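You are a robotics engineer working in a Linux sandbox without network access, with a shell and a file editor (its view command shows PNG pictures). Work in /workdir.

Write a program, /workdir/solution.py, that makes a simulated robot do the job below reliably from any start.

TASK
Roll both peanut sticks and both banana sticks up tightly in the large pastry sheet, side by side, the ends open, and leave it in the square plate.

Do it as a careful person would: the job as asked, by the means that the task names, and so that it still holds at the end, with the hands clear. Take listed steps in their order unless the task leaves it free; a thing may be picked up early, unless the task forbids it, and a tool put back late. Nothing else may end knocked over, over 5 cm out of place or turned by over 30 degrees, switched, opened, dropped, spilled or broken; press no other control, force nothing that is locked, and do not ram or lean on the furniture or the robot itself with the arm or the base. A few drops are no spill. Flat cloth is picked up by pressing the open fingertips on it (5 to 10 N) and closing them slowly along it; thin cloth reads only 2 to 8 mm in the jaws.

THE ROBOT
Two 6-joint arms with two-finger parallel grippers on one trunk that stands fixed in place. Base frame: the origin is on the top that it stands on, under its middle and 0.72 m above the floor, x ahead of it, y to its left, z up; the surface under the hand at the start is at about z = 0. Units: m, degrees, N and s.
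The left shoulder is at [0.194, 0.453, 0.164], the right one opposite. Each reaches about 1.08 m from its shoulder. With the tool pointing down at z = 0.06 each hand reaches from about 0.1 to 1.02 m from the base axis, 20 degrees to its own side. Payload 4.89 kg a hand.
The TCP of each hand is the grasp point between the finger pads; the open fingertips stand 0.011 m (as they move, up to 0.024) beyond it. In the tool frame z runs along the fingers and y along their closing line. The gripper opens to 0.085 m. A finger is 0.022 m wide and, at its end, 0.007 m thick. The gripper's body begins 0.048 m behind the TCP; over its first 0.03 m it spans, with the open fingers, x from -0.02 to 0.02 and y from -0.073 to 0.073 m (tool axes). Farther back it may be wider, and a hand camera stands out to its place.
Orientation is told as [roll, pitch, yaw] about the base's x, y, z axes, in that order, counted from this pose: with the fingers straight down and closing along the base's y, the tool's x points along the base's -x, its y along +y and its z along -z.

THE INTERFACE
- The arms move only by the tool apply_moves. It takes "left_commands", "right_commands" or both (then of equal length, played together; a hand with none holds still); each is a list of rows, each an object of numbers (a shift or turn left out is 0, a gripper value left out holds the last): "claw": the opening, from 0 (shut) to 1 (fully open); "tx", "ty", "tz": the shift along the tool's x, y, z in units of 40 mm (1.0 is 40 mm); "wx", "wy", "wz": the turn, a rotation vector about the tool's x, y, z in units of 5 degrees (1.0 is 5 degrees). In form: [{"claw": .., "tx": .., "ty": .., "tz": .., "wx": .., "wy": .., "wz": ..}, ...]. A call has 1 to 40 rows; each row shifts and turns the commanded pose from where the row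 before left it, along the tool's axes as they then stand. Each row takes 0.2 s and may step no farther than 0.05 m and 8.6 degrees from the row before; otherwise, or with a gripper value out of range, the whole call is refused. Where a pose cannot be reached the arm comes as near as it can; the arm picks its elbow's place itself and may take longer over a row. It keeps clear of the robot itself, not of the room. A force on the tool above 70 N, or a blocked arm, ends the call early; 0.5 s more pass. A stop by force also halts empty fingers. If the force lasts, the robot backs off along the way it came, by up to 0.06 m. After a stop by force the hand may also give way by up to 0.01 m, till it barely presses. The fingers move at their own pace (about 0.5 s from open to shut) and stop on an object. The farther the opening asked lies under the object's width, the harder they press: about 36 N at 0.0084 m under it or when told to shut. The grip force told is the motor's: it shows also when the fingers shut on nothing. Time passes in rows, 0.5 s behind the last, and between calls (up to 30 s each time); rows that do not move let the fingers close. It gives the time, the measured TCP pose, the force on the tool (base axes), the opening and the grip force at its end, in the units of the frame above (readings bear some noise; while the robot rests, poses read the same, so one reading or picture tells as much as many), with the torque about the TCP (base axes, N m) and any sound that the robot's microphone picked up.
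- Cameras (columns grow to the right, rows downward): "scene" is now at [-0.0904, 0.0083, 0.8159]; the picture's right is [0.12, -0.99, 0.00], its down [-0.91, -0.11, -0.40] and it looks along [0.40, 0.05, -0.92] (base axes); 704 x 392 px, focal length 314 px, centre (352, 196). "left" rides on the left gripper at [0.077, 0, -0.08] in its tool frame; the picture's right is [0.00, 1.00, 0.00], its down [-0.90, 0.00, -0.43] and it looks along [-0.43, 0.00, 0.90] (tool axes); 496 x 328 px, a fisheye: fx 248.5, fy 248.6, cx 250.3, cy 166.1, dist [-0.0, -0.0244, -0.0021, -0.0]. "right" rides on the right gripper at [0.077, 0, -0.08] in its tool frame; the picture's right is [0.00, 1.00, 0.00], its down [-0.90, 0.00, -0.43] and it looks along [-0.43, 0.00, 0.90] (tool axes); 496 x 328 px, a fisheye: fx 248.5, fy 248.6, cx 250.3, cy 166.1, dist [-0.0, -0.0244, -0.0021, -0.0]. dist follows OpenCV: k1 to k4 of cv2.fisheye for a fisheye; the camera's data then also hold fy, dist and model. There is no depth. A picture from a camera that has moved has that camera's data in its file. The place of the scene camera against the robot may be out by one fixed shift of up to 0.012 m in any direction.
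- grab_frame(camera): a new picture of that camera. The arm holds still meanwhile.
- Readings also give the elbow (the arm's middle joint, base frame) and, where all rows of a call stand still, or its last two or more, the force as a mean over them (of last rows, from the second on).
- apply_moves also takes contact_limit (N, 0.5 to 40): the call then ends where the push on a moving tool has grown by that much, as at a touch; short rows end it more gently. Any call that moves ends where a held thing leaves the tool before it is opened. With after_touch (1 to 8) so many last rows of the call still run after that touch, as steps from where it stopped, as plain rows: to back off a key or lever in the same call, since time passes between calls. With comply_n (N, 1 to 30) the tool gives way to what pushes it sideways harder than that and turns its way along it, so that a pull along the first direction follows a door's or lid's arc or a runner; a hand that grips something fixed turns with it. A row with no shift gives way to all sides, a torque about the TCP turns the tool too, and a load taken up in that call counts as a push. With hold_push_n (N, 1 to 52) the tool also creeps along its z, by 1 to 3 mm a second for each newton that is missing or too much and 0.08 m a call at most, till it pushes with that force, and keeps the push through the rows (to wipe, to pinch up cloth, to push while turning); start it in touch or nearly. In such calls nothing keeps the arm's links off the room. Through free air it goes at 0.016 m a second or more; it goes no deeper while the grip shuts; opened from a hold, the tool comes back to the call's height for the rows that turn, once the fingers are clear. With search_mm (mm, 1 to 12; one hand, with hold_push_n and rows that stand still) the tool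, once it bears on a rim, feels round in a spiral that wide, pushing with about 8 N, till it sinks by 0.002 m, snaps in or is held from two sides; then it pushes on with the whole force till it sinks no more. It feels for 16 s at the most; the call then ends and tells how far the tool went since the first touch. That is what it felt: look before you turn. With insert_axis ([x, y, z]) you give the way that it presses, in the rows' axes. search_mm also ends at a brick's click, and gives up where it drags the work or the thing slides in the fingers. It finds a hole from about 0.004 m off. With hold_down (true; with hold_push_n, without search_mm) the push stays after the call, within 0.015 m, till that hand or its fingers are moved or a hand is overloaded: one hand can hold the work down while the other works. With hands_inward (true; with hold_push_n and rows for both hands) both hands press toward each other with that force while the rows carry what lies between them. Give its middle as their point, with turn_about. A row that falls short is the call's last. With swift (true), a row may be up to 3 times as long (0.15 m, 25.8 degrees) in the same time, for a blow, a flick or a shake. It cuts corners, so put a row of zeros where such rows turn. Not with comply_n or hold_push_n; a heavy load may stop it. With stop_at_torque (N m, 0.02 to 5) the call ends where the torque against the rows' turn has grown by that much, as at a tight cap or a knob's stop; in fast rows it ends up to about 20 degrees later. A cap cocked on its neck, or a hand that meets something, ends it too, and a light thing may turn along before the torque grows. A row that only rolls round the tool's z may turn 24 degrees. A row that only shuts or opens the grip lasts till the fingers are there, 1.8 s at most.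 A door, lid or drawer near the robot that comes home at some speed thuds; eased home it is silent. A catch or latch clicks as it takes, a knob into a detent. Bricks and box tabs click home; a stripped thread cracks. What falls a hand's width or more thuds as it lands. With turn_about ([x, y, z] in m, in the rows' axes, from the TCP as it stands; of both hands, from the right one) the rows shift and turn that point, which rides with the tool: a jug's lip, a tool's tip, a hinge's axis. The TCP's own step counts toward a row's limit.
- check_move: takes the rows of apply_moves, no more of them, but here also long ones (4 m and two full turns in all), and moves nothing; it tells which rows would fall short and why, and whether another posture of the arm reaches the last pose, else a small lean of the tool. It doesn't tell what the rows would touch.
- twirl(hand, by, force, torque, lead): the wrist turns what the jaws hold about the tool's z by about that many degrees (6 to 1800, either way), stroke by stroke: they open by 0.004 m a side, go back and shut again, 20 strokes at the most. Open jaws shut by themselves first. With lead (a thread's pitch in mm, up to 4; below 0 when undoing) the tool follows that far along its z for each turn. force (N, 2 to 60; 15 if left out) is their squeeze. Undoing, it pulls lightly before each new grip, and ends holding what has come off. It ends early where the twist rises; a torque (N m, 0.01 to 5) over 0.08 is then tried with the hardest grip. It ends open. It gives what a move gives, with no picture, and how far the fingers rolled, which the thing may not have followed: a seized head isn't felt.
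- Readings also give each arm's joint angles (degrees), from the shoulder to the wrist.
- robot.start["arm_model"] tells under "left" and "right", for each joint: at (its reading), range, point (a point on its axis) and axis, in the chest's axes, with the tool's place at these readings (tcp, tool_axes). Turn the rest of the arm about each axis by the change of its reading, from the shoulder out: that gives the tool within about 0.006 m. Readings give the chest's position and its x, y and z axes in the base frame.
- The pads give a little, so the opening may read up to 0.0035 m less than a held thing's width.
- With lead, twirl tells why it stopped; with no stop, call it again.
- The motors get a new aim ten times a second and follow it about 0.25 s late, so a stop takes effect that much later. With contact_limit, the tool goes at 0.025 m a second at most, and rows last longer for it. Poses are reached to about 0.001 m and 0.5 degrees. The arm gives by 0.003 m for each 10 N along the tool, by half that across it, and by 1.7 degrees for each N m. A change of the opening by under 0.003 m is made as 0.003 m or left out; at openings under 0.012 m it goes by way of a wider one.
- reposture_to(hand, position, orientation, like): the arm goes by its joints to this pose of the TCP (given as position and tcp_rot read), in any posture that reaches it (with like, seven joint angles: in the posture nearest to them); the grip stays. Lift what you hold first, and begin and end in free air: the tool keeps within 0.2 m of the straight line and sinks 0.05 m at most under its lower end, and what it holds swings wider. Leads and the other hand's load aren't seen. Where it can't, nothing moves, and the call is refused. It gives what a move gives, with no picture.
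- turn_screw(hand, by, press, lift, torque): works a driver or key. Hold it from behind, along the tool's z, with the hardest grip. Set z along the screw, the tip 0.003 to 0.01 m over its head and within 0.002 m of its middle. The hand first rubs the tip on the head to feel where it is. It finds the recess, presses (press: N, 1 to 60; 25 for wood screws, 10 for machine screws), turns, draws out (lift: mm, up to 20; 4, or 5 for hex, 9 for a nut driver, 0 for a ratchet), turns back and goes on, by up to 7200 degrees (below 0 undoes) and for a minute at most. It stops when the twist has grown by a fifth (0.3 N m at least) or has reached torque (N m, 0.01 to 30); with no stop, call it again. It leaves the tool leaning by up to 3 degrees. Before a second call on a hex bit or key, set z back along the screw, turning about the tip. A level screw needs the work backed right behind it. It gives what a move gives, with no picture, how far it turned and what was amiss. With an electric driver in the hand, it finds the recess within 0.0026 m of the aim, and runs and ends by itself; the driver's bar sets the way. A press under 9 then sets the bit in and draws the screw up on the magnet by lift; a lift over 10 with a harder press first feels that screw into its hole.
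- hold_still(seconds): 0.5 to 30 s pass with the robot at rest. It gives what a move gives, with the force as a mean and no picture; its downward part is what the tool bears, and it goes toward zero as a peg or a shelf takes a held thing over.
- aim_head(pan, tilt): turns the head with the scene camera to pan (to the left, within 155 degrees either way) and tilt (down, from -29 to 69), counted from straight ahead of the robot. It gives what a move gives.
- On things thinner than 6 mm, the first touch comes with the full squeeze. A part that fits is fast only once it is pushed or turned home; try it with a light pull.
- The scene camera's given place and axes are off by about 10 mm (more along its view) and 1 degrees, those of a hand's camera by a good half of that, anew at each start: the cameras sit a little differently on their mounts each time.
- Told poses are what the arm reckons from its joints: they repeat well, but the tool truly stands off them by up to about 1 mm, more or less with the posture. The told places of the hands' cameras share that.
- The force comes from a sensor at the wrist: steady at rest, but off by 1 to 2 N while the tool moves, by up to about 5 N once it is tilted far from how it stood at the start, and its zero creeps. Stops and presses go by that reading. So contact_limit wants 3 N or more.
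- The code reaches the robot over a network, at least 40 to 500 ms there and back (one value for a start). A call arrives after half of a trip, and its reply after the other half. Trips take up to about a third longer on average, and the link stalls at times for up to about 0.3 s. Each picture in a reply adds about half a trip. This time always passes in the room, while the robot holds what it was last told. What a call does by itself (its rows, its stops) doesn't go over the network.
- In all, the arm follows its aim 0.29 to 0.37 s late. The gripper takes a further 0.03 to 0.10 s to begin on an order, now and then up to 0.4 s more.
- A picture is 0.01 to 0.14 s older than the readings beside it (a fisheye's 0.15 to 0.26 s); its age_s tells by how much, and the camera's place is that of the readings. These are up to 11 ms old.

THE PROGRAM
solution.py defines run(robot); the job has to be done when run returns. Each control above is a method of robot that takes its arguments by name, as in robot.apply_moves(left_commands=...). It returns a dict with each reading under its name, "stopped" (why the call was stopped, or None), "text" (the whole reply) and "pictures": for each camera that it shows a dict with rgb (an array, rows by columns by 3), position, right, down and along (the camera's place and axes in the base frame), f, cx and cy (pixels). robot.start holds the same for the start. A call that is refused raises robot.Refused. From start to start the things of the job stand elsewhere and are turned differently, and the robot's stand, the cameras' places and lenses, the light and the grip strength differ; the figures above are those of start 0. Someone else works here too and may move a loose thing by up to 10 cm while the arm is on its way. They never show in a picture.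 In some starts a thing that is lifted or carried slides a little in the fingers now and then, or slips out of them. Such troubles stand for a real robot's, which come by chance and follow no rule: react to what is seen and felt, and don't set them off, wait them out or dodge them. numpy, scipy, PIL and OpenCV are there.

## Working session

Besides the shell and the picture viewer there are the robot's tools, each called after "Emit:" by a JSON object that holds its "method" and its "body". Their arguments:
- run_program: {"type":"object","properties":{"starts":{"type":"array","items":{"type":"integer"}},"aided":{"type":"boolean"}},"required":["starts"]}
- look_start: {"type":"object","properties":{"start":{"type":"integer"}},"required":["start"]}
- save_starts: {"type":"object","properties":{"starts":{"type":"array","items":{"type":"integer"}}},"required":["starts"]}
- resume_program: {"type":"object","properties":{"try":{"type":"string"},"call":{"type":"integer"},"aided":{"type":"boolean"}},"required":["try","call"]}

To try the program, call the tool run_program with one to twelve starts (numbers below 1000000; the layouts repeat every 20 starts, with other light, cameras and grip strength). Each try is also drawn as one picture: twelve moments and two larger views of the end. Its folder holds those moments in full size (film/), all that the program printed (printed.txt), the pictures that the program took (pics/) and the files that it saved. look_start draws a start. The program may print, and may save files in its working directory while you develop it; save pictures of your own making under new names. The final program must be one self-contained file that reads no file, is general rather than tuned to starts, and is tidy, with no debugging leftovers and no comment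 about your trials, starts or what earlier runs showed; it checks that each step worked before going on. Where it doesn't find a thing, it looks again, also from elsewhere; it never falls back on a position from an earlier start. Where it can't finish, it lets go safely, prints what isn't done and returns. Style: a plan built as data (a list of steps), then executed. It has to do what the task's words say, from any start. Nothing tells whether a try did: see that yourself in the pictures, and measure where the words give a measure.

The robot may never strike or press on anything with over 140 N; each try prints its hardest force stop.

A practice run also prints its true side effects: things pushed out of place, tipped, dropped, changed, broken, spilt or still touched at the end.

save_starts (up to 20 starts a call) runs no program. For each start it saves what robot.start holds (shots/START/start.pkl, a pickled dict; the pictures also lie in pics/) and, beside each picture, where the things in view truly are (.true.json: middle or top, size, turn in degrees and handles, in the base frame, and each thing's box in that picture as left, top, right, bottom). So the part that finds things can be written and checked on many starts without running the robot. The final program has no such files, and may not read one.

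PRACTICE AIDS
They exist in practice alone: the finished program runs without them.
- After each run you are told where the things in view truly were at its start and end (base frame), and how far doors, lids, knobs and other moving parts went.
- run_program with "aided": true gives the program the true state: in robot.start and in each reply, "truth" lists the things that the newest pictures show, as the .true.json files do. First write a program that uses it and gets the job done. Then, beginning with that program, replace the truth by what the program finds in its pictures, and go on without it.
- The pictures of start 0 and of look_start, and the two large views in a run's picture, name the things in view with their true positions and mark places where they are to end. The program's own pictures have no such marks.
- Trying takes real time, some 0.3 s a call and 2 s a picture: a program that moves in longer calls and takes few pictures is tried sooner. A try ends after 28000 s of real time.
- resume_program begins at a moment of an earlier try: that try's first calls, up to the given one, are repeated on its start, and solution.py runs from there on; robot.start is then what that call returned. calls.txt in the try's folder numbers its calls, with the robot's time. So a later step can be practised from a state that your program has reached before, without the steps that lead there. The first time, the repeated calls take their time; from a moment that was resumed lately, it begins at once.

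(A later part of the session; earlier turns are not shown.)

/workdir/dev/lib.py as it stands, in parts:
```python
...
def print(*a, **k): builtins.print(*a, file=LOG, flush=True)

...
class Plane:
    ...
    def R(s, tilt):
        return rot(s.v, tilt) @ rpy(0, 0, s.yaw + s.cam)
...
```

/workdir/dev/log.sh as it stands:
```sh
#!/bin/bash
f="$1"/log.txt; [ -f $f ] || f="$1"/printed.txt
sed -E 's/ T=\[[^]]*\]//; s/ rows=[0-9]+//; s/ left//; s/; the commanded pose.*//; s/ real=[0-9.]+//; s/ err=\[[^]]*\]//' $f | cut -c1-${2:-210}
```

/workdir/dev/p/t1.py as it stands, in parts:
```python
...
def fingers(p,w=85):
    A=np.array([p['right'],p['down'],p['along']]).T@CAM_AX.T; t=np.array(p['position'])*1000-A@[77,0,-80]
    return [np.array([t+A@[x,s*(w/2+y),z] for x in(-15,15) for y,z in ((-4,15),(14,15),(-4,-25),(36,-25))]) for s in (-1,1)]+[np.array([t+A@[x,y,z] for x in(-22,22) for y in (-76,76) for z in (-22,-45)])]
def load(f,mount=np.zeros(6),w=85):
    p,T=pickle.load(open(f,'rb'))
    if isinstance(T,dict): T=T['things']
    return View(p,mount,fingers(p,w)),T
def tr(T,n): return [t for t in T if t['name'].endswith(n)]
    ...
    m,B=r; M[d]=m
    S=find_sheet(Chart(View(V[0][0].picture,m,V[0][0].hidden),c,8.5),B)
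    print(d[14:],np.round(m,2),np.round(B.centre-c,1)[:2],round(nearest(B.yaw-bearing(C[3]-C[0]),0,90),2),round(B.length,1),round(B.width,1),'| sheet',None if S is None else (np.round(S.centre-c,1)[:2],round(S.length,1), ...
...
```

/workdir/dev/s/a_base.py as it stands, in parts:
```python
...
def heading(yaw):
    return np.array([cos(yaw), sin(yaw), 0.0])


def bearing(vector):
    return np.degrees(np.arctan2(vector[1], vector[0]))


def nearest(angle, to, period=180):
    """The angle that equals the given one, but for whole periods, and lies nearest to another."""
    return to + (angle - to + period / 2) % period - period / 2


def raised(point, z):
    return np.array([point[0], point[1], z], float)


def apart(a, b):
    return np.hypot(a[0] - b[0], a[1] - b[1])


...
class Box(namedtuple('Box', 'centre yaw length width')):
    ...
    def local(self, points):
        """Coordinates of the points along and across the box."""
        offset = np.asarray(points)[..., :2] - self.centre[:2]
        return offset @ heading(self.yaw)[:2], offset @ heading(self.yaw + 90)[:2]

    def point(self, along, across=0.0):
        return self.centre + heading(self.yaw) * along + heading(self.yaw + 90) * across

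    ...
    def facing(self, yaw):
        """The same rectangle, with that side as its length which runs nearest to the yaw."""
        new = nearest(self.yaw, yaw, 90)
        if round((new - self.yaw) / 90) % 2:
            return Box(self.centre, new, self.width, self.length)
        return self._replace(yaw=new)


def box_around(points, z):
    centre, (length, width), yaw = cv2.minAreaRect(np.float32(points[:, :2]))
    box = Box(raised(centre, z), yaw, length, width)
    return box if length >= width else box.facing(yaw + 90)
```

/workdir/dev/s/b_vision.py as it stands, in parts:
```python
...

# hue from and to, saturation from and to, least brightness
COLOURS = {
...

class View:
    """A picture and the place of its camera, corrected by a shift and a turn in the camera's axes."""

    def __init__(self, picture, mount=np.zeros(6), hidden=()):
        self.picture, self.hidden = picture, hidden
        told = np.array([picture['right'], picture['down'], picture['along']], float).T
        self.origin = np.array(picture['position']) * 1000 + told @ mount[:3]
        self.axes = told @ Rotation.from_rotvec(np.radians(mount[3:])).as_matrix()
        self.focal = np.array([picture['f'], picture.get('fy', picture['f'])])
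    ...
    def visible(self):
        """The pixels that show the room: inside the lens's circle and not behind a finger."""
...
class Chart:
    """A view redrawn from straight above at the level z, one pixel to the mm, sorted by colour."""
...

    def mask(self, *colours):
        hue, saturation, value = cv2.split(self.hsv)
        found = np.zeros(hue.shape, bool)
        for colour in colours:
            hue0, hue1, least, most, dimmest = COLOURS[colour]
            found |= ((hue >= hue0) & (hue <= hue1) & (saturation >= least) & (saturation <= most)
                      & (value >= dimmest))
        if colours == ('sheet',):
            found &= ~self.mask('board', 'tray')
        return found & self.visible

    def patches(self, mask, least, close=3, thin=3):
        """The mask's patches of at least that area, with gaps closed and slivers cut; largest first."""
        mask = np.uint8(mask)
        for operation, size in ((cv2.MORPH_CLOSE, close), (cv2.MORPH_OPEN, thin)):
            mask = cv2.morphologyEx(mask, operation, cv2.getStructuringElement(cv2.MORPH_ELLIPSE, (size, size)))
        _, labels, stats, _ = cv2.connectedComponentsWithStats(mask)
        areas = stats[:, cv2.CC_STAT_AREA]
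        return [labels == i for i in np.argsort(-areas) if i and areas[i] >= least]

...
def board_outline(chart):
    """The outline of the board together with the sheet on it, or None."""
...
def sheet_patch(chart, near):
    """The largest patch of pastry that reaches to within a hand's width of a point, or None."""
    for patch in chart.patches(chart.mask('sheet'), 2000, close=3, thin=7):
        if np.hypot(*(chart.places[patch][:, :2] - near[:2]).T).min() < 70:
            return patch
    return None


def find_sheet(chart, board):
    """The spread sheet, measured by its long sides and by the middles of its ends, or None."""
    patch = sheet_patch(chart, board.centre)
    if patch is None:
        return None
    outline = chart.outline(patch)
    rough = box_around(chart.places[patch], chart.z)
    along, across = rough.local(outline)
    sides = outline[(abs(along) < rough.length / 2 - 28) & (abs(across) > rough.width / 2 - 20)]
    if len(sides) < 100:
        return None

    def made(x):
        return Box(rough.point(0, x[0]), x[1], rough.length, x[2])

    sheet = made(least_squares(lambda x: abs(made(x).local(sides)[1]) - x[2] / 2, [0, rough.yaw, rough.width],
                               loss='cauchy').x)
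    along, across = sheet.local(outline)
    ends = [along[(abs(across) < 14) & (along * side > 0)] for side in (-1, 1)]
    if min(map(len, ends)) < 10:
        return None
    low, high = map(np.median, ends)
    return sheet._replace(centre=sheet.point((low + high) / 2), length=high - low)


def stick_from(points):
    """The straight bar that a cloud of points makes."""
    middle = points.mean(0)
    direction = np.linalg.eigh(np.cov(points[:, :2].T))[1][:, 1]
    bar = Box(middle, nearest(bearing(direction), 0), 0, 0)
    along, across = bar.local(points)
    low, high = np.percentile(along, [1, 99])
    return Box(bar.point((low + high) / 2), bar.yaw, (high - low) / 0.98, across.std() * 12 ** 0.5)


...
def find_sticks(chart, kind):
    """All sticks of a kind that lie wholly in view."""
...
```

View /tmp/a.png

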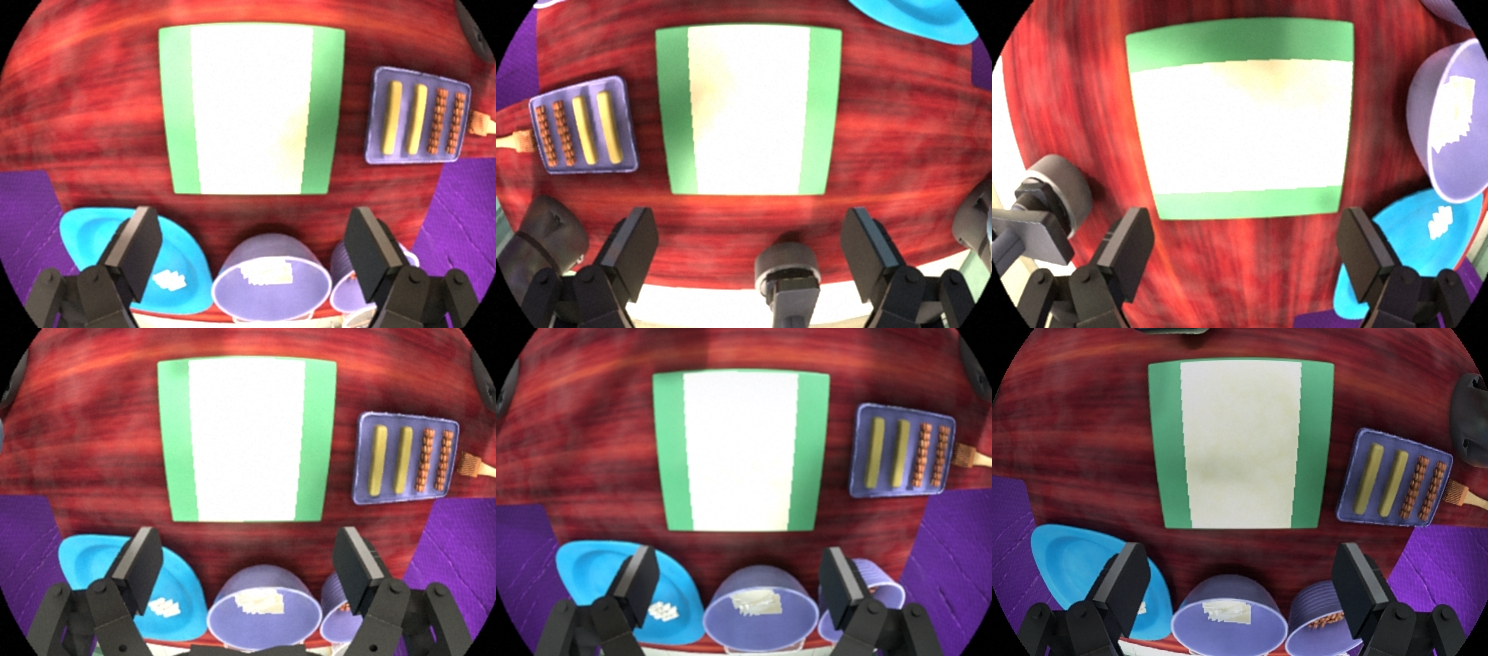

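```bash
cd /workdir; python3 - <<'P'
s=open('dev/s/b_vision.py').read()
a=s.index('# hue from and to'); b=s.index('class View')
s=s[:a]+'''# tests on hue (degrees), saturation and brightness (both 0 to 1)
COLOURS = {
    'board': lambda h, s, v: (s * (1 - abs(h - 120) / 60) > 0.09) & (v > 0.15),
    'plate': lambda h, s, v: (abs(h - 198) < 18) & (s > 0.4) & (v > 0.2),
    'tray': lambda h, s, v: (abs(h - 255) < 32) & (s > 0.1) & (s < 0.62) & (v > 0.15),
    'peanut': lambda h, s, v: (abs(h - 23) < 11) & (s > 0.38) & (v > 0.2),
    'banana': lambda h, s, v: (abs(h - 50) < 14) & (s > 0.33) & (v > 0.25),
    'sheet': lambda h, s, v: (((s < 0.33) & (abs(h - 45) < 30) | (s * (1 - abs(h - 120) / 60) < 0.09) & (s < 0.16))
                              & (v > 0.33)),
}


'''+s[b:]
a=s.index('    def mask(self'); b=s.index('    def patches')
s=s[:a]+'''    def mask(self, *colours):
        return np.any([COLOURS[colour](*cv2.split(self.hsv)) for colour in colours], 0) & self.visible

'''+s[b:]
open('dev/s/b_vision.py','w').write(s)
P
python3 dev/p/t1.py 2>&1 | sed 's/np.float64//g; s/array//g' | grep -E 'FAIL|start11|None' | cut -c1-150
cat > dev/p/t2.py <<'P'
exec(open('/workdir/dev/p/t1.py').read().split("if __name__")[0])
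import os
M=pickle.load(open('/tmp/M.pkl','rb'))
E={}
for d,m in M.items():
    for n in ('v_twist','v_crimp','v_twist2','v_drag','v_stack0','v_stack1'):
        if not os.path.exists(d+n+'.pkl'): continue
        v,T=load(d+n+'.pkl',m); C=np.array(tr(T,'sheet')[0]['own_corners'])*1000; c=C.mean(0)
        S=find_sheet(Chart(v,c,8.5),Box(c,0,200,200))
        if S is None: print(d,n,'NONE'); continue
        S=S._replace(yaw=nearest(S.yaw,90))
        o=np.argsort(C[:,1]); R=C[o[:2]].mean(0); L=C[o[2:]].mean(0)
        a,b=S.local(np.array([R,L]))
        e=[a[0]+S.length/2,a[1]-S.length/2,b[0],b[1],S.yaw-bearing(L-R),S.length,S.width,R[2],L[2]]
        E.setdefault(n+(' R' if R[2]>12 else '')+(' L' if L[2]>12 else ''),[]).append(e)
        if n=='v_twist' and (abs(e[0])>4 or abs(e[4])>1): print(d,n,np.round(e,1))
np.set_printoptions(suppress=True,linewidth=160)
print('true-minus-seen: right, left, acrossR, acrossL, yaw, length, width, zR, zL')
for k,v in sorted(E.items()):
    v=np.array(v); print(k,len(v),'\n  mean',np.round(v.mean(0),1),'\n  sd  ',np.round(v.std(0),1),'\n  min ',np.round(v.min(0),1),'\n  max ',np.round(v.max(0),1))
P
python3 dev/p/t2.py
```

```text
/workdir/runs/023_start1/ FAIL
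024_start11/ [-0.66  4.93  9.92 -0.67 -0.28 -0.1 ] [ 0.2 -0.6] -0.23 201.6 197.9 | sheet (([ 0.1, -1.2]), (201.5), (124.1)) 0.1
true-minus-seen: right, left, acrossR, acrossL, yaw, length, width, zR, zL
v_crimp R 14 
  mean [ -4.6  -0.2   0.2   0.1   0.  190.  123.2  22.6   8. ] 
  sd   [2.3 1.  1.1 1.  0.4 2.2 0.9 2.9 0. ] 
  min  [ -7.8  -2.3  -1.3  -1.3  -0.7 186.1 121.2  18.    8. ] 
  max  [  1.    1.2   2.2   1.7   1.  193.  124.2  29.5   8. ]
v_drag L 11 
  mean [ -0.7   4.6  -0.2   0.4  -0.2 188.8 123.    5.6  22.2] 
  sd   [0.8 1.3 0.8 1.5 0.4 1.4 1.1 0.3 2.8] 
  min  [ -2.2   2.2  -1.4  -2.7  -0.7 186.6 120.7   5.   18.5] 
  max  [  0.3   7.    0.9   2.7   0.4 191.3 124.3   6.   26.5]
v_stack0 45 
  mean [-12.7   7.8   0.3   1.3  -0.3 177.2 123.7   5.8   8. ] 
  sd   [20.4 15.8  0.8  1.   0.4 34.2  1.2  0.7  0. ] 
  min  [-67.5  -2.3  -1.3  -0.7  -1.   84.2 122.1   4.    8. ] 
  max  [  2.3  46.1   2.4   3.7   0.5 200.7 127.    7.    8. ]
v_stack0 L 7 
  mean [ -6.5   7.4   0.3   1.2  -0.2 179.9 123.5   5.8  22.4] 
  sd   [15.1 11.4  1.   1.4  0.4 26.5  1.2  0.2  2.8] 
  min  [-43.4   0.1  -1.1  -0.7  -0.8 115.2 121.1   5.5  18.5] 
  max  [  0.5  34.9   1.6   3.1   0.6 193.9 124.8   6.   26.5]
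v_stack0 R L 7 
  mean [-12.6  15.2   0.9   0.7   0.  162.8 123.6  21.   23.2] 
  sd   [13.7 19.7  0.7  2.   0.5 33.   1.   2.9  3.6] 
  min  [-34.6  -3.2  -0.1  -3.1  -0.8 110.8 121.7  15.   18.5] 
  max  [ -2.8  47.3   2.1   3.8   0.9 186.9 124.8  25.   30. ]
v_stack1 45 
  mean [-44.6  31.2   0.4   1.1  -0.2 122.  123.6   5.8   8. ] 
  sd   [18.6 22.3  0.7  0.9  0.3 26.1  1.   0.7  0. ] 
  min  [-86.7  -1.9  -1.2  -1.1  -0.9  74.9 121.8   4.    8. ] 
  max  [ -0.7  85.9   1.8   3.1   0.3 195.2 126.1   7.    8. ]
v_stack1 L 7 
  mean [-44.4  45.2   0.2   1.   -0.2 104.1 123.7   5.8  22.4] 
  sd   [16.2 24.3  1.   1.1  0.3 26.6  1.5  0.2  2.8] 
  min  [-78.9   4.2  -0.9  -0.9  -0.5  76.6 120.6   5.5  18.5] 
  max  [-28.   88.7   2.2   2.6   0.3 158.9 125.1   6.   26.5]
v_stack1 R L 7 
  mean [-45.6  34.2   1.2   0.7   0.2 110.8 123.4  21.   23.2] 
  sd   [15.7 20.2  0.9  2.   0.5 20.1  0.8  2.9  3.6] 
  min  [-79.2   1.5  -0.2  -3.2  -0.5  87.8 122.1  15.   18.5] 
  max  [-31.6  60.7   2.1   3.4   0.9 154.6 124.2  25.   30. ]
v_twist 59 
  mean [ -0.8   0.4  -0.4   0.2  -0.2 196.6 124.    5.8   8. ] 
  sd   [1.2 0.8 3.  2.9 0.3 1.7 5.7 0.7 0. ] 
  min  [ -3.9  -1.7 -22.1 -21.1  -0.8 193.3 121.2   4.    8. ] 
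  max  [  2.    1.8   1.7   2.4   0.4 200.1 166.4   7.    8. ]
v_twist2 L 14 
  mean [ -0.7   4.4  -0.    0.6  -0.2 188.6 123.1   5.1  22.9] 
  sd   [0.8 2.3 0.9 1.6 0.3 1.5 1.  0.8 3.3] 
  min  [ -2.4  -1.1  -1.7  -2.3  -1.  186.6 120.8   4.   18. ] 
  max  [  0.1   7.9   1.3   3.5   0.3 191.1 124.1   6.5  29.5]
```

```bash
cd /workdir; cat > dev/p/t3.py <<'P'
exec(open('/workdir/dev/p/t1.py').read().split("if __name__")[0])
M=pickle.load(open('/tmp/M.pkl','rb'))
PAL=dict(board=(0,160,0),plate=(255,160,0),tray=(200,80,160),peanut=(0,90,220),banana=(0,230,230),sheet=(255,255,255))
def paint(ch):
    a=(cv2.cvtColor(ch.hsv,cv2.COLOR_HSV2BGR)*255).clip(0,255).astype(np.uint8); b=np.zeros_like(a)+40*ch.visible[...,None].astype(np.uint8)
    for k,c in PAL.items(): b[ch.mask(k)]=c
    return np.vstack([a[::-1,::-1],b[::-1,::-1]])
if __name__=='__main__':
  ims=[]
  for f in sys.argv[1:]:
    d,n=f.split('/'); d=f'/workdir/runs/{d}/'
    v,T=load(d+n+'.pkl',M.get(d,np.zeros(6))); c=np.mean(tr(T,'sheet')[0]['own_corners'],0)*1000 if tr(T,'sheet') and 'tray' not in n else np.mean([t['centre'] for t in tr(T,'stick')],0)*1000
    ims.append(paint(Chart(v,c,8.5)))
  cv2.imwrite('/tmp/a.png',np.hstack(ims))
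P
python3 dev/p/t3.py 023_start1/v_cal0 024_start11/v_twist 039_start0/v_stack1 024_start11/v_stack1
```

```text
(no output)
```

View /tmp/a.png

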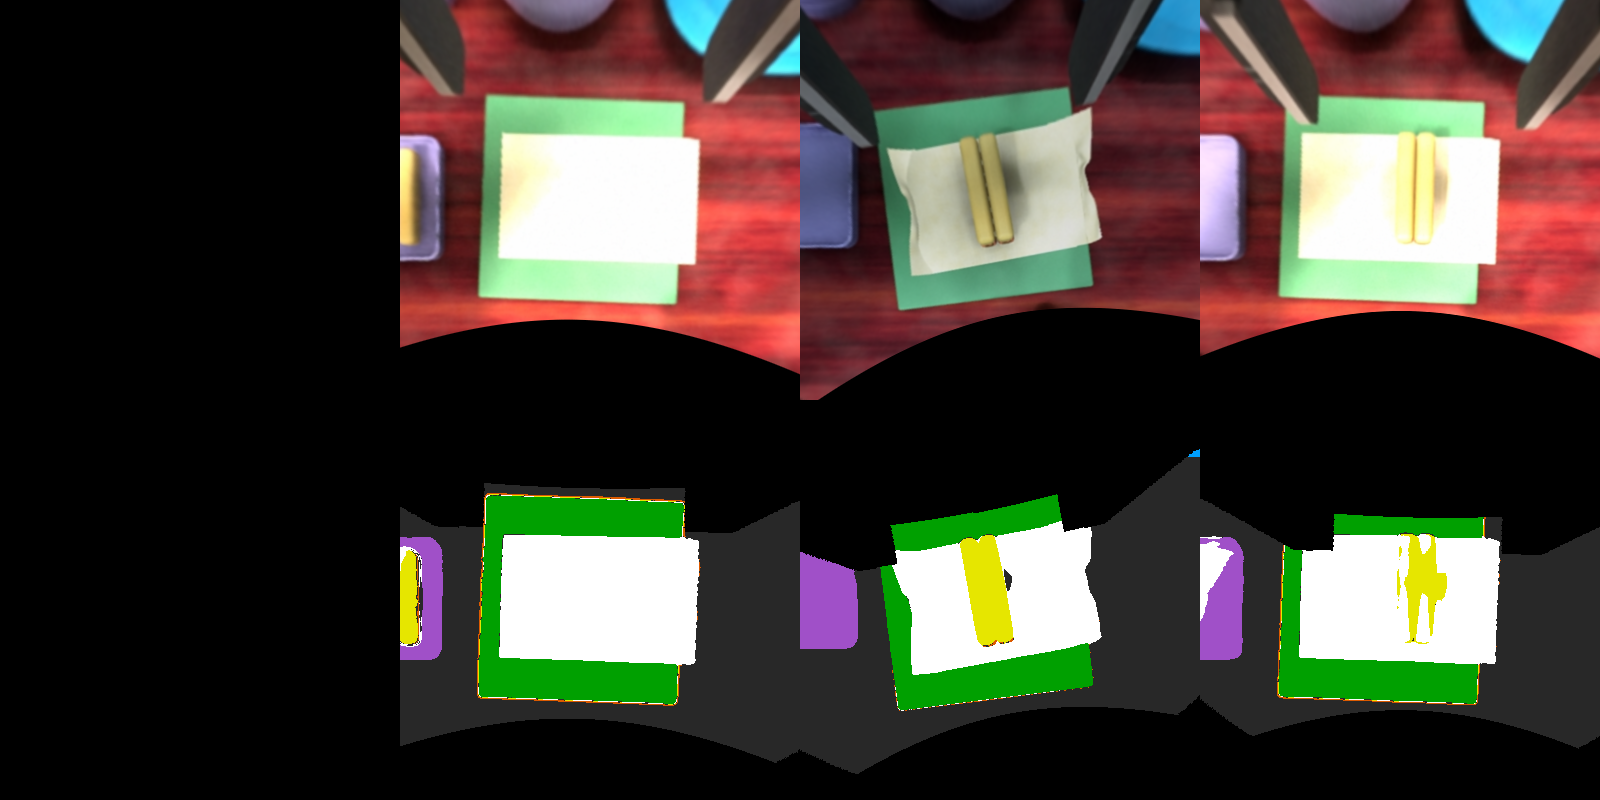

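```bash
cd /workdir; python3 - <<'P'
s=open('dev/p/t1.py').read()
a=s.index("    return [np.array([t+A@"); b=s.index("def load")
s=s[:a]+"    return [np.array([t+A@[x,s*(w/2+y),z] for x in(-12,12) for y,z in ((-2,12),(10,12),(-2,-30),(22,-30))]) for s in (-1,1)]+[np.array([t+A@[x,y,z] for x in(-20,20) for y in (-74,74) for z in (-38,-48)])]\n"+s[b:]
open('dev/p/t1.py','w').write(s)
s=open('dev/s/b_vision.py').read()
s=s.replace("(abs(h - 50) < 14) & (s > 0.33) & (v > 0.25)","(abs(h - 50) < 14) & (s > np.where(v > 0.97, 0.24, 0.33)) & (v > 0.25)")
s=s.replace("chart.patches(chart.mask('sheet'), 2000, close=3, thin=7)","chart.patches(chart.mask('sheet', 'peanut', 'banana'), 2000, thin=9)")
open('dev/s/b_vision.py','w').write(s)
P
cat > dev/p/t4.py <<'P'
exec(open('/workdir/dev/p/t1.py').read().split("if __name__")[0])
M=pickle.load(open('/tmp/M.pkl','rb'))
ims=[]
for d in ('024_start11','039_start0','039_start14','026_start10','039_start7','026_start13'):
    d=f'/workdir/runs/{d}/'; v,T=load(d+'v_tray0.pkl',M[d]); im=v.picture['rgb'][:,:,::-1].copy()
    c,_=cv2.findContours(v.visible(),cv2.RETR_LIST,cv2.CHAIN_APPROX_NONE); cv2.drawContours(im,c,-1,(0,255,255),1); ims.append(im)
cv2.imwrite('/tmp/a.png',np.vstack([np.hstack(ims[:3]),np.hstack(ims[3:])]))
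np.set_printoptions(suppress=True,linewidth=160)
E={}
for d,m in M.items():
    for n,kinds,z in (('v_cal0','peanut banana',12),('v_twist','banana',12),('v_tray0','peanut',12),('v_tray1','banana',12),('v_stack0','peanut',17),('v_stack1','banana',33)):
        import os
        if not os.path.exists(d+n+'.pkl'): continue
        v,T=load(d+n+'.pkl',m)
        for k in kinds.split():
            S=tr(T,k+' stick')
            if not S: continue
            c=np.mean([t['centre'] for t in S],0)*1000
            F=find_sticks(Chart(v,c,z),k)
            if 'stack' in n: F=[f for f in F if apart(f.centre,c)<90]
            if len(F)!=2: E.setdefault(n+k+' count',[]).append(d[14:-1]+f':{len(F)}')
            for t in S:
                if not F: continue
                p=np.array(t['centre'])*1000; f=min(F,key=lambda f:apart(f.centre,p))
                if apart(f.centre,p)>12: continue
                a,b=f.local(p); E.setdefault(n+k,[]).append([a,b,nearest(f.yaw-t['yaw'],0),f.length,f.width])
for k,v in sorted(E.items()):
    if 'count' in k: print(k,len(v),v[:14]); continue
    v=np.array(v); print(k,len(v),'mean',np.round(v.mean(0),1),'sd',np.round(v.std(0),1),'min',np.round(v.min(0),1),'max',np.round(v.max(0),1))
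P
python3 dev/p/t1.py >/dev/null; python3 dev/p/t4.py; python3 dev/p/t2.py | grep -A4 -E '^v_(twist|stack1) [0-9L]'
```

```text
v_cal0banana 122 mean [-1.3 -1.7 -0.1 90.1 17.1] sd [1.2 1.6 0.5 1.1 1. ] min [-4.4 -5.9 -1.4 86.6 14.4] max [ 2.3  1.2  1.1 91.9 19.4]
v_cal0peanut 122 mean [-1.4 -3.1 -0.1 89.1 16. ] sd [1.4 2.4 0.6 1.3 0.7] min [-4.8 -8.2 -1.4 85.7 14.3] max [ 2.5  1.1  1.3 91.8 17.7]
v_cal0peanut count 1 ['024_start0:3']
v_stack0peanut 117 mean [-2.3 -0.1 -0.1 94.6 16.1] sd [0.9 0.6 0.4 1.3 0.4] min [-4.7 -2.1 -1.  85.7 15.3] max [-0.   1.5  0.8 97.  19.2]
v_stack0peanut count 1 ['023_start0:1']
v_stack1banana 115 mean [-1.9  0.3 -0.3 94.1 17.1] sd [1.7 0.9 0.8 2.6 1. ] min [-7.  -1.8 -4.4 84.  14.5] max [ 3.9  3.1  3.  98.2 21.1]
v_stack1banana count 2 ['024_start11:1', '038_start7:0']
v_tray0peanut count 59 ['023_start0:0', '023_start3:0', '024_start0:0', '024_start1:0', '024_start10:0', '024_start11:0', '024_start13:0', '024_start15:0', '024_start2:0', '024_start4:0', '024_start5:0', '024_start6:0', '024_start8:0', '024_start9:0']
v_tray1banana count 59 ['023_start0:0', '023_start3:0', '024_start0:0', '024_start1:0', '024_start10:0', '024_start11:0', '024_start13:0', '024_start15:0', '024_start2:0', '024_start4:0', '024_start5:0', '024_start6:0', '024_start8:0', '024_start9:0']
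v_twistbanana 118 mean [-1.8 -3.6 -0.1 91.  17.9] sd [1.4 2.1 0.5 1.1 1.2] min [-5.9 -8.5 -1.1 87.9 15.5] max [ 0.5 -0.1  1.  93.6 20.3]
v_stack1 45 
  mean [ -0.5   0.1   0.5   1.3  -0.2 197.1 123.8   5.8   8. ] 
  sd   [1.4 1.1 0.6 0.9 0.3 2.2 1.1 0.7 0. ] 
  min  [ -4.1  -2.1  -1.   -0.9  -0.9 192.4 122.    4.    8. ] 
  max  [  3.    1.8   2.1   3.2   0.4 202.6 126.5   7.    8. ]
v_stack1 L 7 
  mean [ -0.4   3.2   0.3   1.2  -0.2 190.3 123.9   5.8  22.4] 
  sd   [1.1 1.3 1.1 1.2 0.3 1.7 1.7 0.2 2.8] 
  min  [ -1.7   1.   -1.   -0.8  -0.6 188.6 120.5   5.5  18.5] 
  max  [  1.7   5.4   2.3   3.    0.3 192.9 125.5   6.   26.5]
--
v_twist 59 
  mean [ -0.6   0.4  -0.4   0.2  -0.2 196.7 124.    5.8   8. ] 
  sd   [1.4 0.9 3.1 3.  0.3 1.9 5.8 0.7 0. ] 
  min  [ -4.1  -1.7 -22.8 -21.8  -0.8 192.3 120.8   4.    8. ] 
  max  [  2.9   2.1   1.7   2.4   0.4 201.2 167.8   7.    8. ]
```

View /tmp/a.png

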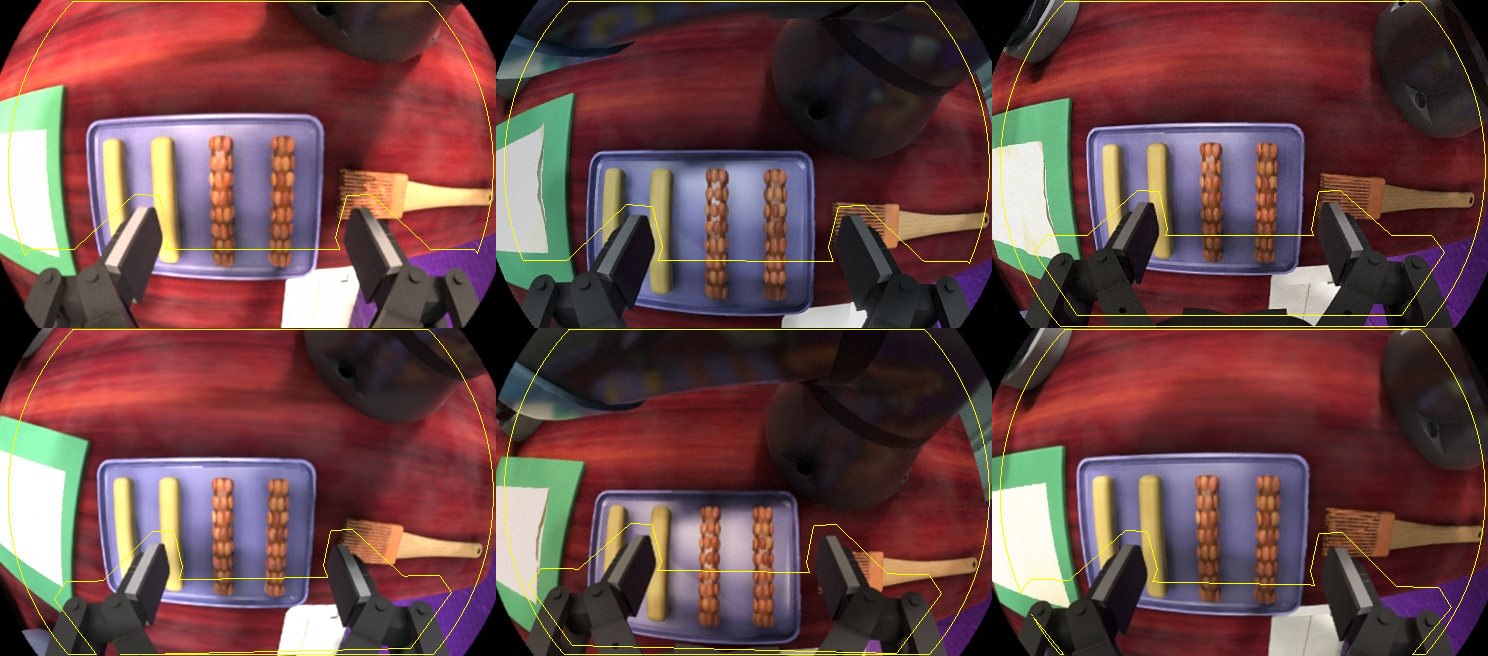

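```bash
cd /workdir; python3 - <<'P'
s=open('dev/p/t1.py').read()
a=s.index("    return [np.array([t+A@"); b=s.index("def load")
s=s[:a]+"    return [np.array([t+A@[x,s*(w/2+y),z] for x in(-12,12) for y,z in ((0,11),(9,11),(-2,-25),(24,-25),(20,-50),(-18,-50))]) for s in (-1,1)]\n"+s[b:]
open('dev/p/t1.py','w').write(s)
s=open('dev/p/t2.py').read()
s=s.replace("abs(e[0])>4 or","abs(e[2])>4 or")
open('dev/p/t2.py','w').write(s)
s=open('dev/p/t4.py').read()
s=s.replace("Chart(v,c,z)","Chart(v,c,z+3)")
open('dev/p/t4.py','w').write(s)
P
python3 dev/p/t1.py >/dev/null; python3 dev/p/t4.py; cp /tmp/a.png /tmp/b.png; python3 dev/p/t2.py | grep runs
```

```text
v_cal0banana 122 mean [-0.5  0.3 -0.1 89.  16.9] sd [1.3 1.6 0.5 1.2 1. ] min [-4.  -3.6 -1.5 84.8 14.2] max [ 3.   3.6  1.1 91.8 19. ]
v_cal0peanut 122 mean [-0.6 -0.1 -0.1 88.  15.8] sd [1.5 2.4 0.6 1.3 0.7] min [-4.1 -4.9 -1.4 84.7 14.1] max [ 3.5  4.3  1.2 90.8 17.5]
v_stack0peanut 117 mean [-1.1 -0.1 -0.1 93.1 15.9] sd [0.8 0.9 0.4 1.3 0.5] min [-3.4 -2.2 -1.  85.1 15.1] max [ 1.   5.9  1.  95.8 19. ]
v_stack0peanut count 1 ['023_start0:1']
v_stack1banana 117 mean [-0.6  0.3 -0.2 92.4 16.9] sd [1.7 0.9 0.8 2.7 1.1] min [-5.3 -1.8 -3.7 82.1 14.3] max [ 5.   2.8  2.5 96.7 20.8]
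v_stack1banana count 1 ['024_start11:1']
v_tray0peanut 112 mean [-2.1  0.3 -0.1 91.3 13.4] sd [1.2 0.7 0.3 1.6 0.3] min [-8.  -1.3 -1.1 78.6 12.6] max [ 0.5  2.1  0.7 93.9 14. ]
v_tray0peanut count 6 ['023_start0:1', '024_start0:1', '026_start0:1', '032_start0:1', '038_start0:1', '039_start0:1']
v_tray1banana 118 mean [-1.9  0.  -0.3 91.5 15. ] sd [1.  0.8 0.3 1.3 0.5] min [-4.  -2.  -1.3 87.8 13.7] max [ 0.5  2.   0.4 94.9 15.8]
v_twistbanana 118 mean [-0.9 -1.2 -0.1 89.9 17.7] sd [1.4 1.9 0.5 1.  1.2] min [-4.6 -5.7 -1.1 87.7 15.1] max [ 1.9  2.3  1.4 92.8 20. ]
/workdir/runs/024_start8/ v_twist [ -2.8   0.2 -22.8 -21.8  -0.3 194.7 167.7   5.    8. ]
```

```bash
cd /workdir; python3 dev/p/t3.py 024_start8/v_twist 039_start7/v_foldA 039_start7/v_foldB 039_start0/v_foldB; python3 - <<'P'
import cv2,numpy as np
a=cv2.imread('/tmp/a.png')
ims=[cv2.imread(f'runs/{n}.png') for n in ('039_start7/v_plate','039_start7/v_end','039_start13/v_end')]
b=np.hstack(ims); b=cv2.copyMakeBorder(b,0,0,0,a.shape[1]-b.shape[1],cv2.BORDER_CONSTANT)
cv2.imwrite('/tmp/a.png',np.vstack([a,b]))
print([tuple(int(v) for v in cv2.imread('runs/024_start8/v_twist.png')[y,240,::-1]) for y in range(20,230,12)])
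P
```

```text
[(255, 94, 78), (186, 205, 147), (190, 254, 202), (201, 255, 212), (203, 255, 213), (255, 255, 255), (253, 253, 253), (253, 254, 253), (255, 255, 255), (254, 255, 255), (255, 255, 255), (255, 255, 255), (255, 255, 255), (255, 254, 255), (201, 250, 205), (167, 255, 185), (172, 210, 152), (160, 82, 78)]
```

View /tmp/a.png

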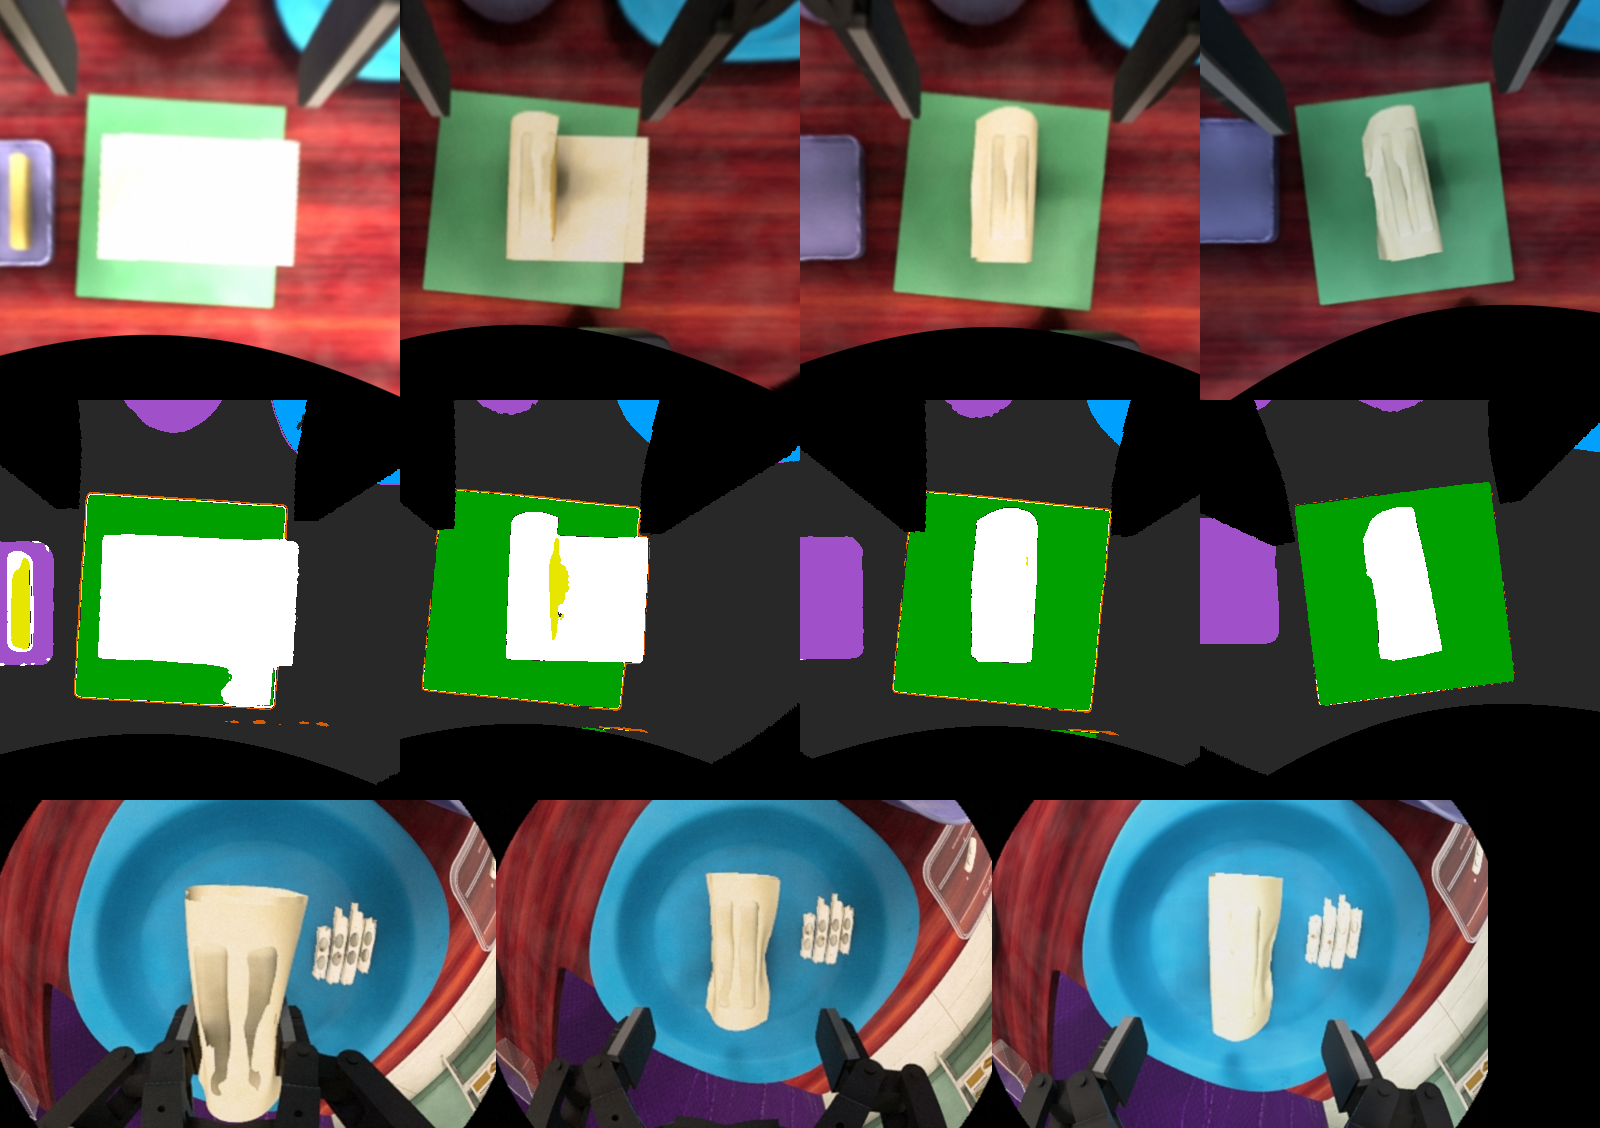

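```bash
cd /workdir; grep -n aim_head dev/*.py | cut -c1-160 | head -20; python3 - <<'P'
s=open('dev/s/b_vision.py').read()
a=s.index('# tests on hue'); b=s.index('class View')
s=s[:a]+'''def is_green(hue, saturation, value):
    return saturation * (1 - abs(hue - 120) / 60) > np.where(value > 0.97, 0.045, 0.09)


# Tests on hue (degrees), saturation and value (0 to 1). Glare washes colours out, hence the second bounds.
COLOURS = {
    'board': lambda h, s, v: is_green(h, s, v) & (v > 0.15),
    'plate': lambda h, s, v: (abs(h - 197) < 19) & (s > 0.35) & (v > 0.2),
    'tray': lambda h, s, v: (abs(h - 255) < 32) & (s > 0.1) & (s < 0.62) & (v > 0.15),
    'peanut': lambda h, s, v: (abs(h - 23) < 11) & (s > 0.38) & (v > 0.2),
    'banana': lambda h, s, v: (abs(h - 50) < 14) & (s > np.where(v > 0.97, 0.24, 0.33)) & (v > 0.25),
    'sheet': lambda h, s, v: (s < np.where(abs(h - 45) < 30, 0.33, 0.16)) & ~is_green(h, s, v) & (v > 0.33),
}


'''+s[b:]
a=s.index('def find_sheet'); b=s.index('def stick_from')
s=s[:a]+'''def long_sides(outline):
    """The strip between the two parallel lines on which most of an outline lies."""
    middle = outline.mean(0)
    best = (0, None)
    for yaw in np.arange(0, 180, 1.0):
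        votes, edges = np.histogram((outline - middle) @ heading(yaw + 90), np.arange(-150, 151))
        votes = np.convolve(votes, [1, 2, 2, 1], 'same')
        low, high = np.argmax(votes[:140]), 160 + np.argmax(votes[160:])
        if votes[low] * votes[high] > best[0]:
            centre = middle + heading(yaw + 90) * (edges[low] + edges[high]) / 2
            best = (votes[low] * votes[high], Box(centre, yaw, 0, high - low))
    rough = best[1]
    sides = outline[abs(abs(rough.local(outline)[1]) - rough.width / 2) < 4]

    def made(x):
        return Box(rough.point(0, x[0]), x[1], 0, x[2])

    return made(least_squares(lambda x: abs(made(x).local(sides)[1]) - x[2] / 2, [0, rough.yaw, rough.width],
                              loss='cauchy', f_scale=0.7).x)


def with_ends(strip, outline):
    """The strip cut off where its middle line leaves the outline, or None if an end is hidden."""
    along, across = strip.local(outline)
    ends = [along[(abs(across) < 14) & (along * side > 0)] for side in (-1, 1)]
    if min(map(len, ends)) < 10:
        return None
    low, high = map(np.median, ends)
    return strip._replace(centre=strip.point((low + high) / 2), length=high - low)


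def find_sheet(chart, near):
    """The spread sheet, measured by its long sides and by the middles of its ends, or None."""
    patch = sheet_patch(chart, near)
    outline = [] if patch is None else chart.outline(patch)
    return with_ends(long_sides(outline), outline) if len(outline) > 300 else None


def find_plate(chart):
    """The plate's rim, fitted as a square with rounded corners, or None."""
    for patch in chart.patches(chart.mask('plate'), 15000, close=5, thin=9):
        outline = chart.outline(patch)
        hull = cv2.convexHull(np.float32(outline[:, :2]))
        outline = outline[[cv2.pointPolygonTest(hull, tuple(point), True) < 3 for point in outline[:, :2]]]

        def misses(x):
            along, across = Box(raised(x, 0), x[2], 0, 0).local(outline)
            return (abs(along) ** x[4] + abs(across) ** x[4]) ** (1 / x[4]) - x[3] / 2

        rough = box_around(outline, chart.z)
        fit = min((least_squares(misses, [*rough.centre[:2], yaw, rough.length, 3], loss='cauchy', f_scale=2,
                                 bounds=([-np.inf] * 4 + [2.3], [np.inf] * 4 + [8])) for yaw in (0, 30, 60)),
                  key=lambda fit: fit.cost)
        if 200 < fit.x[3] < 340 and np.mean(abs(fit.fun) < 4) > 0.7:
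            return Box(raised(fit.x, FLOOR), nearest(fit.x[2], 0, 90), fit.x[3], fit.x[3])
    return None


'''+s[b:]
open('dev/s/b_vision.py','w').write(s)
for f in ('t1','t2'):
    s=open(f'dev/p/{f}.py').read(); s=s.replace(",8.5),B)",",8.5),c)").replace("Box(c,0,200,200))","c)"); open(f'dev/p/{f}.py','w').write(s)
P
cat > dev/p/t5.py <<'P'
exec(open('/workdir/dev/p/t1.py').read().split("if __name__")[0])
import os,json
M=pickle.load(open('/tmp/M.pkl','rb'))
np.set_printoptions(suppress=True,linewidth=160)
E={}
for d,m in M.items():
    s=int(d.split('start')[1][:-1]); P=np.array(tr(json.load(open(f'/workdir/shots/{s}/pics/000_scene.true.json'))['things'],'plate')[0]['top'])*1000
    for n,w in (('v_plate',35),('v_end',85)):
        if not os.path.exists(d+n+'.pkl'): continue
        v,T=load(d+n+'.pkl',m,w); B=find_plate(Chart(v,P,34))
        if B is None: print(d,n,'none'); continue
        E.setdefault(n,[]).append([*(B.centre-P)[:2],B.yaw,B.length])
for s in list(range(20))+list(range(100,120)):
    T=json.load(open(f'/workdir/shots/{s}/pics/000_scene.true.json'))['things']
    P=np.array(tr(T,'plate')[0]['top'])*1000; c=np.array(tr(T,'sheet')[0]['centre'])*1000
    v=View(pickle.load(open(f'/workdir/shots/{s}/start.pkl','rb'))['pictures']['scene'])
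    t0=time.time()
    B=find_plate(Chart(v,[380,0],34,450)); o=board_outline(Chart(v,[380,0],8,450)); t0=time.time()-t0
    if B is None or o is None: print(s,'none',B is None,o is None); continue
    E.setdefault('scene plate',[]).append([*(B.centre-P)[:2],B.yaw,B.length]); b=box_around(o,8).facing(0)
    E.setdefault('scene board',[]).append([*(b.centre-c)[:2],b.yaw,b.length,b.width,t0])
for k,v in sorted(E.items()):
    v=np.array(v); print(k,len(v),'mean',np.round(v.mean(0),1),'sd',np.round(v.std(0),1),'min',np.round(v.min(0),1),'max',np.round(v.max(0),1))
P
python3 dev/p/t1.py | grep -c FAIL; python3 dev/p/t2.py | grep -A4 -E 'runs|^v_(twist|twist2) [0-9L]'; python3 dev/p/t5.py
```

```text
dev/e10.py:16:    robot.aim_head(pan=-60, tilt=60)
dev/e13.py:5:    robot.aim_head(pan=60, tilt=60)
dev/e23.py:27:    robot.aim_head(pan=60, tilt=60)
dev/e3.py:21:    robot.aim_head(pan=60, tilt=35); b.pic('scene', 'h60')
dev/e3.py:22:    robot.aim_head(pan=120, tilt=35); b.pic('scene', 'h120')
dev/e3.py:23:    robot.aim_head(pan=-70, tilt=35); b.pic('scene', 'hm70')
dev/e3.py:24:    robot.aim_head(pan=0, tilt=35); b.pic('scene', 'h0')
dev/e3.py:25:    robot.aim_head(pan=0, tilt=66); b.pic('scene', 'h0d')
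dev/e4.py:21:    robot.aim_head(pan=-60, tilt=60)
dev/g1.py:32:    robot.aim_head(pan=60, tilt=60)
dev/g2.py:37:    robot.aim_head(pan=60, tilt=60)
dev/g3.py:47:    robot.aim_head(pan=60, tilt=60)
dev/g4.py:74:    robot.aim_head(pan=60, tilt=60)
dev/g5.py:61:    robot.aim_head(pan=60, tilt=60)
dev/g6.py:80:    robot.aim_head(pan=60, tilt=60)
dev/g7.py:84:    robot.aim_head(pan=60, tilt=60)
1
v_twist 59 
  mean [ -0.6   0.5  -0.    0.5  -0.2 196.5 122.8   5.8   8. ] 
  sd   [1.4 0.8 0.9 0.8 0.3 1.8 0.9 0.7 0. ] 
  min  [ -4.2  -1.1  -2.1  -1.2  -1.  192.2 121.    4.    8. ] 
  max  [  2.8   2.1   1.6   2.3   0.4 201.1 125.4   7.    8. ]
v_twist2 L 14 
  mean [ -0.5   4.4  -0.2   0.9  -0.4 188.7 122.7   5.1  22.9] 
  sd   [1.  2.3 0.8 1.6 0.4 1.4 1.  0.8 3.3] 
  min  [ -2.3  -1.1  -1.7  -2.2  -1.3 186.4 120.7   4.   18. ] 
  max  [  1.3   7.9   1.    4.2   0.1 191.1 124.2   6.5  29.5]
/workdir/runs/024_start2/ v_plate none
/workdir/runs/026_start10/ v_plate none
/workdir/runs/028_start12/ v_plate none
/workdir/runs/028_start16/ v_plate none
/workdir/runs/028_start17/ v_plate none
/workdir/runs/028_start18/ v_plate none
/workdir/runs/028_start4/ v_plate none
/workdir/runs/032_start0/ v_plate none
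/workdir/runs/032_start15/ v_plate none
/workdir/runs/032_start4/ v_plate none
4 none False True
7 none False True
100 none False True
107 none False True
scene board 36 mean [  1.8   4.3  -2.6 210.  205.1   0.1] sd [11.4 10.7  5.2  3.2  2.7  0. ] min [-27.9 -18.5 -16.9 202.7 198.2   0.1] max [ 30.2  29.1   5.5 216.4 211.8   0.2]
scene plate 36 mean [  1.8   2.8   1.4 269. ] sd [14.5 11.5  0.6  4.8] min [-28.3 -18.4  -0.  261.8] max [ 42.4  29.1   3.1 279.2]
v_end 47 mean [  1.9  -2.4   5.4 269.4] sd [0.9 0.6 0.7 3.3] min [  0.   -3.7   3.3 262.7] max [  4.3  -1.    6.8 276.9]
v_plate 39 mean [  0.6  -0.4   4.3 265.2] sd [1.  0.8 0.6 3.6] min [ -1.8  -2.1   2.9 258.9] max [  2.2   1.2   6.2 272.3]
```

```bash
cd /workdir; bash dev/log.sh runs/023_start1 230 | head -8; sed -n 32,42p dev/g1.py; python3 - <<'P'
import cv2,numpy as np,pickle
ims=[]
for s in (1,8,111,101,0,107,5,110,18):
    st=pickle.load(open(f'shots/{s}/start.pkl','rb'))
    im=np.ascontiguousarray(st['pictures']['left']['rgb'][::-1,::-1,::-1]); cv2.putText(im,f"{s} {st['left_position']}",(3,320),0,0.55,(0,255,255),2); ims.append(im)
cv2.imwrite('/tmp/a.png',np.vstack([np.hstack(ims[i:i+3]) for i in range(0,9,3)]))
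P
```

```text
c [0.267 0.051 0.008] psi 1.4465556865739149 a 54
[1]  t=3.6 p=[0.3463 0.9185 0.2516] rot=[3.1, 0.1, 0.2] F=[-0.7, 0.5, -0.9] w=0.0821 gf=4.2 stop=stopped in row 4 (left hand): the force on the tool passed its limit at 105 N (the readings are from after the stop)
[1]  right t=3.6 p=[ 0.3996 -0.0349  0.3247] rot=[0.0, 0.1, 0.0] F=[0.3, 0.0, 0.3] w=0.0853 gf=0.0 stop=stopped in row 4 (left hand): the force on the tool passed its limit at 105 N (the readings are from after the stop)
SHORT: ['left hand out of reach, approached as far as the arm can: row 5 (row 5: joint 6 at its end (1 is at the shoulder); short by 0.001 m and 9.0 degrees)']
[4]  t=7.2 p=[0.3477 0.9172 0.2525] rot=[-0.1, -1.4, -101.9] F=[-0.8, 1.0, 0.3] w=0.0789 gf=0.1 
[6]  t=9.4 p=[0.3441 0.9101 0.2512] rot=[-0.2, -3.3, -91.2] F=[0.5, 1.8, 0.7] w=0.0789 gf=0.1 stopped in row 4 (left hand): the force on the tool passed its limit at 91 N (the readings are from after the stop)
[8] down t=11.6 p=[0.3426 0.8949 0.2419] rot=[-1.0, -11.8, -91.3] F=[3.1, 4.8, -4.1] w=0.0508 gf=0.1 stopped in row 3 (left hand): the force on the tool passed its limit at 106 N (the readings are from after the stop)
[9] press t=13.2 p=[0.3431 0.904  0.2448] rot=[-0.6, -6.9, -91.4] F=[0.4, 0.3, 0.8] w=0.0505 gf=0.0 
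    robot.aim_head(pan=60, tilt=60)
    p = b.pose('left')[0]
    way = []
    if p[1] > 0.72: p = np.r_[p[:2], 0.47]; way.append(dict(p=p))
    way += [dict(p=[0.42, 0.5, max(p[2], 0.26)]), dict(p=[0.38, 0.25, 0.26]), hover(c, 0.2, psi)]
    b.go2(way, [dict(p=[0.45, -0.3, 0.32]), dict(p=[0.40, -0.55, 0.32])])
    b.pic('left', 'v_cal0'); b.pic('scene', 'v_scene0')
    b.go('left', spin(psi, psi - 180)); b.pic('left', 'v_cal1')
    b.go('left', spin(psi - 180, psi - 93) + [dict(p=[c[0], c[1], 0.15])]); b.pic('left', 'v_cal2')
    # twist
    c1 = c - dirv(psi + 90) * 0.017
```

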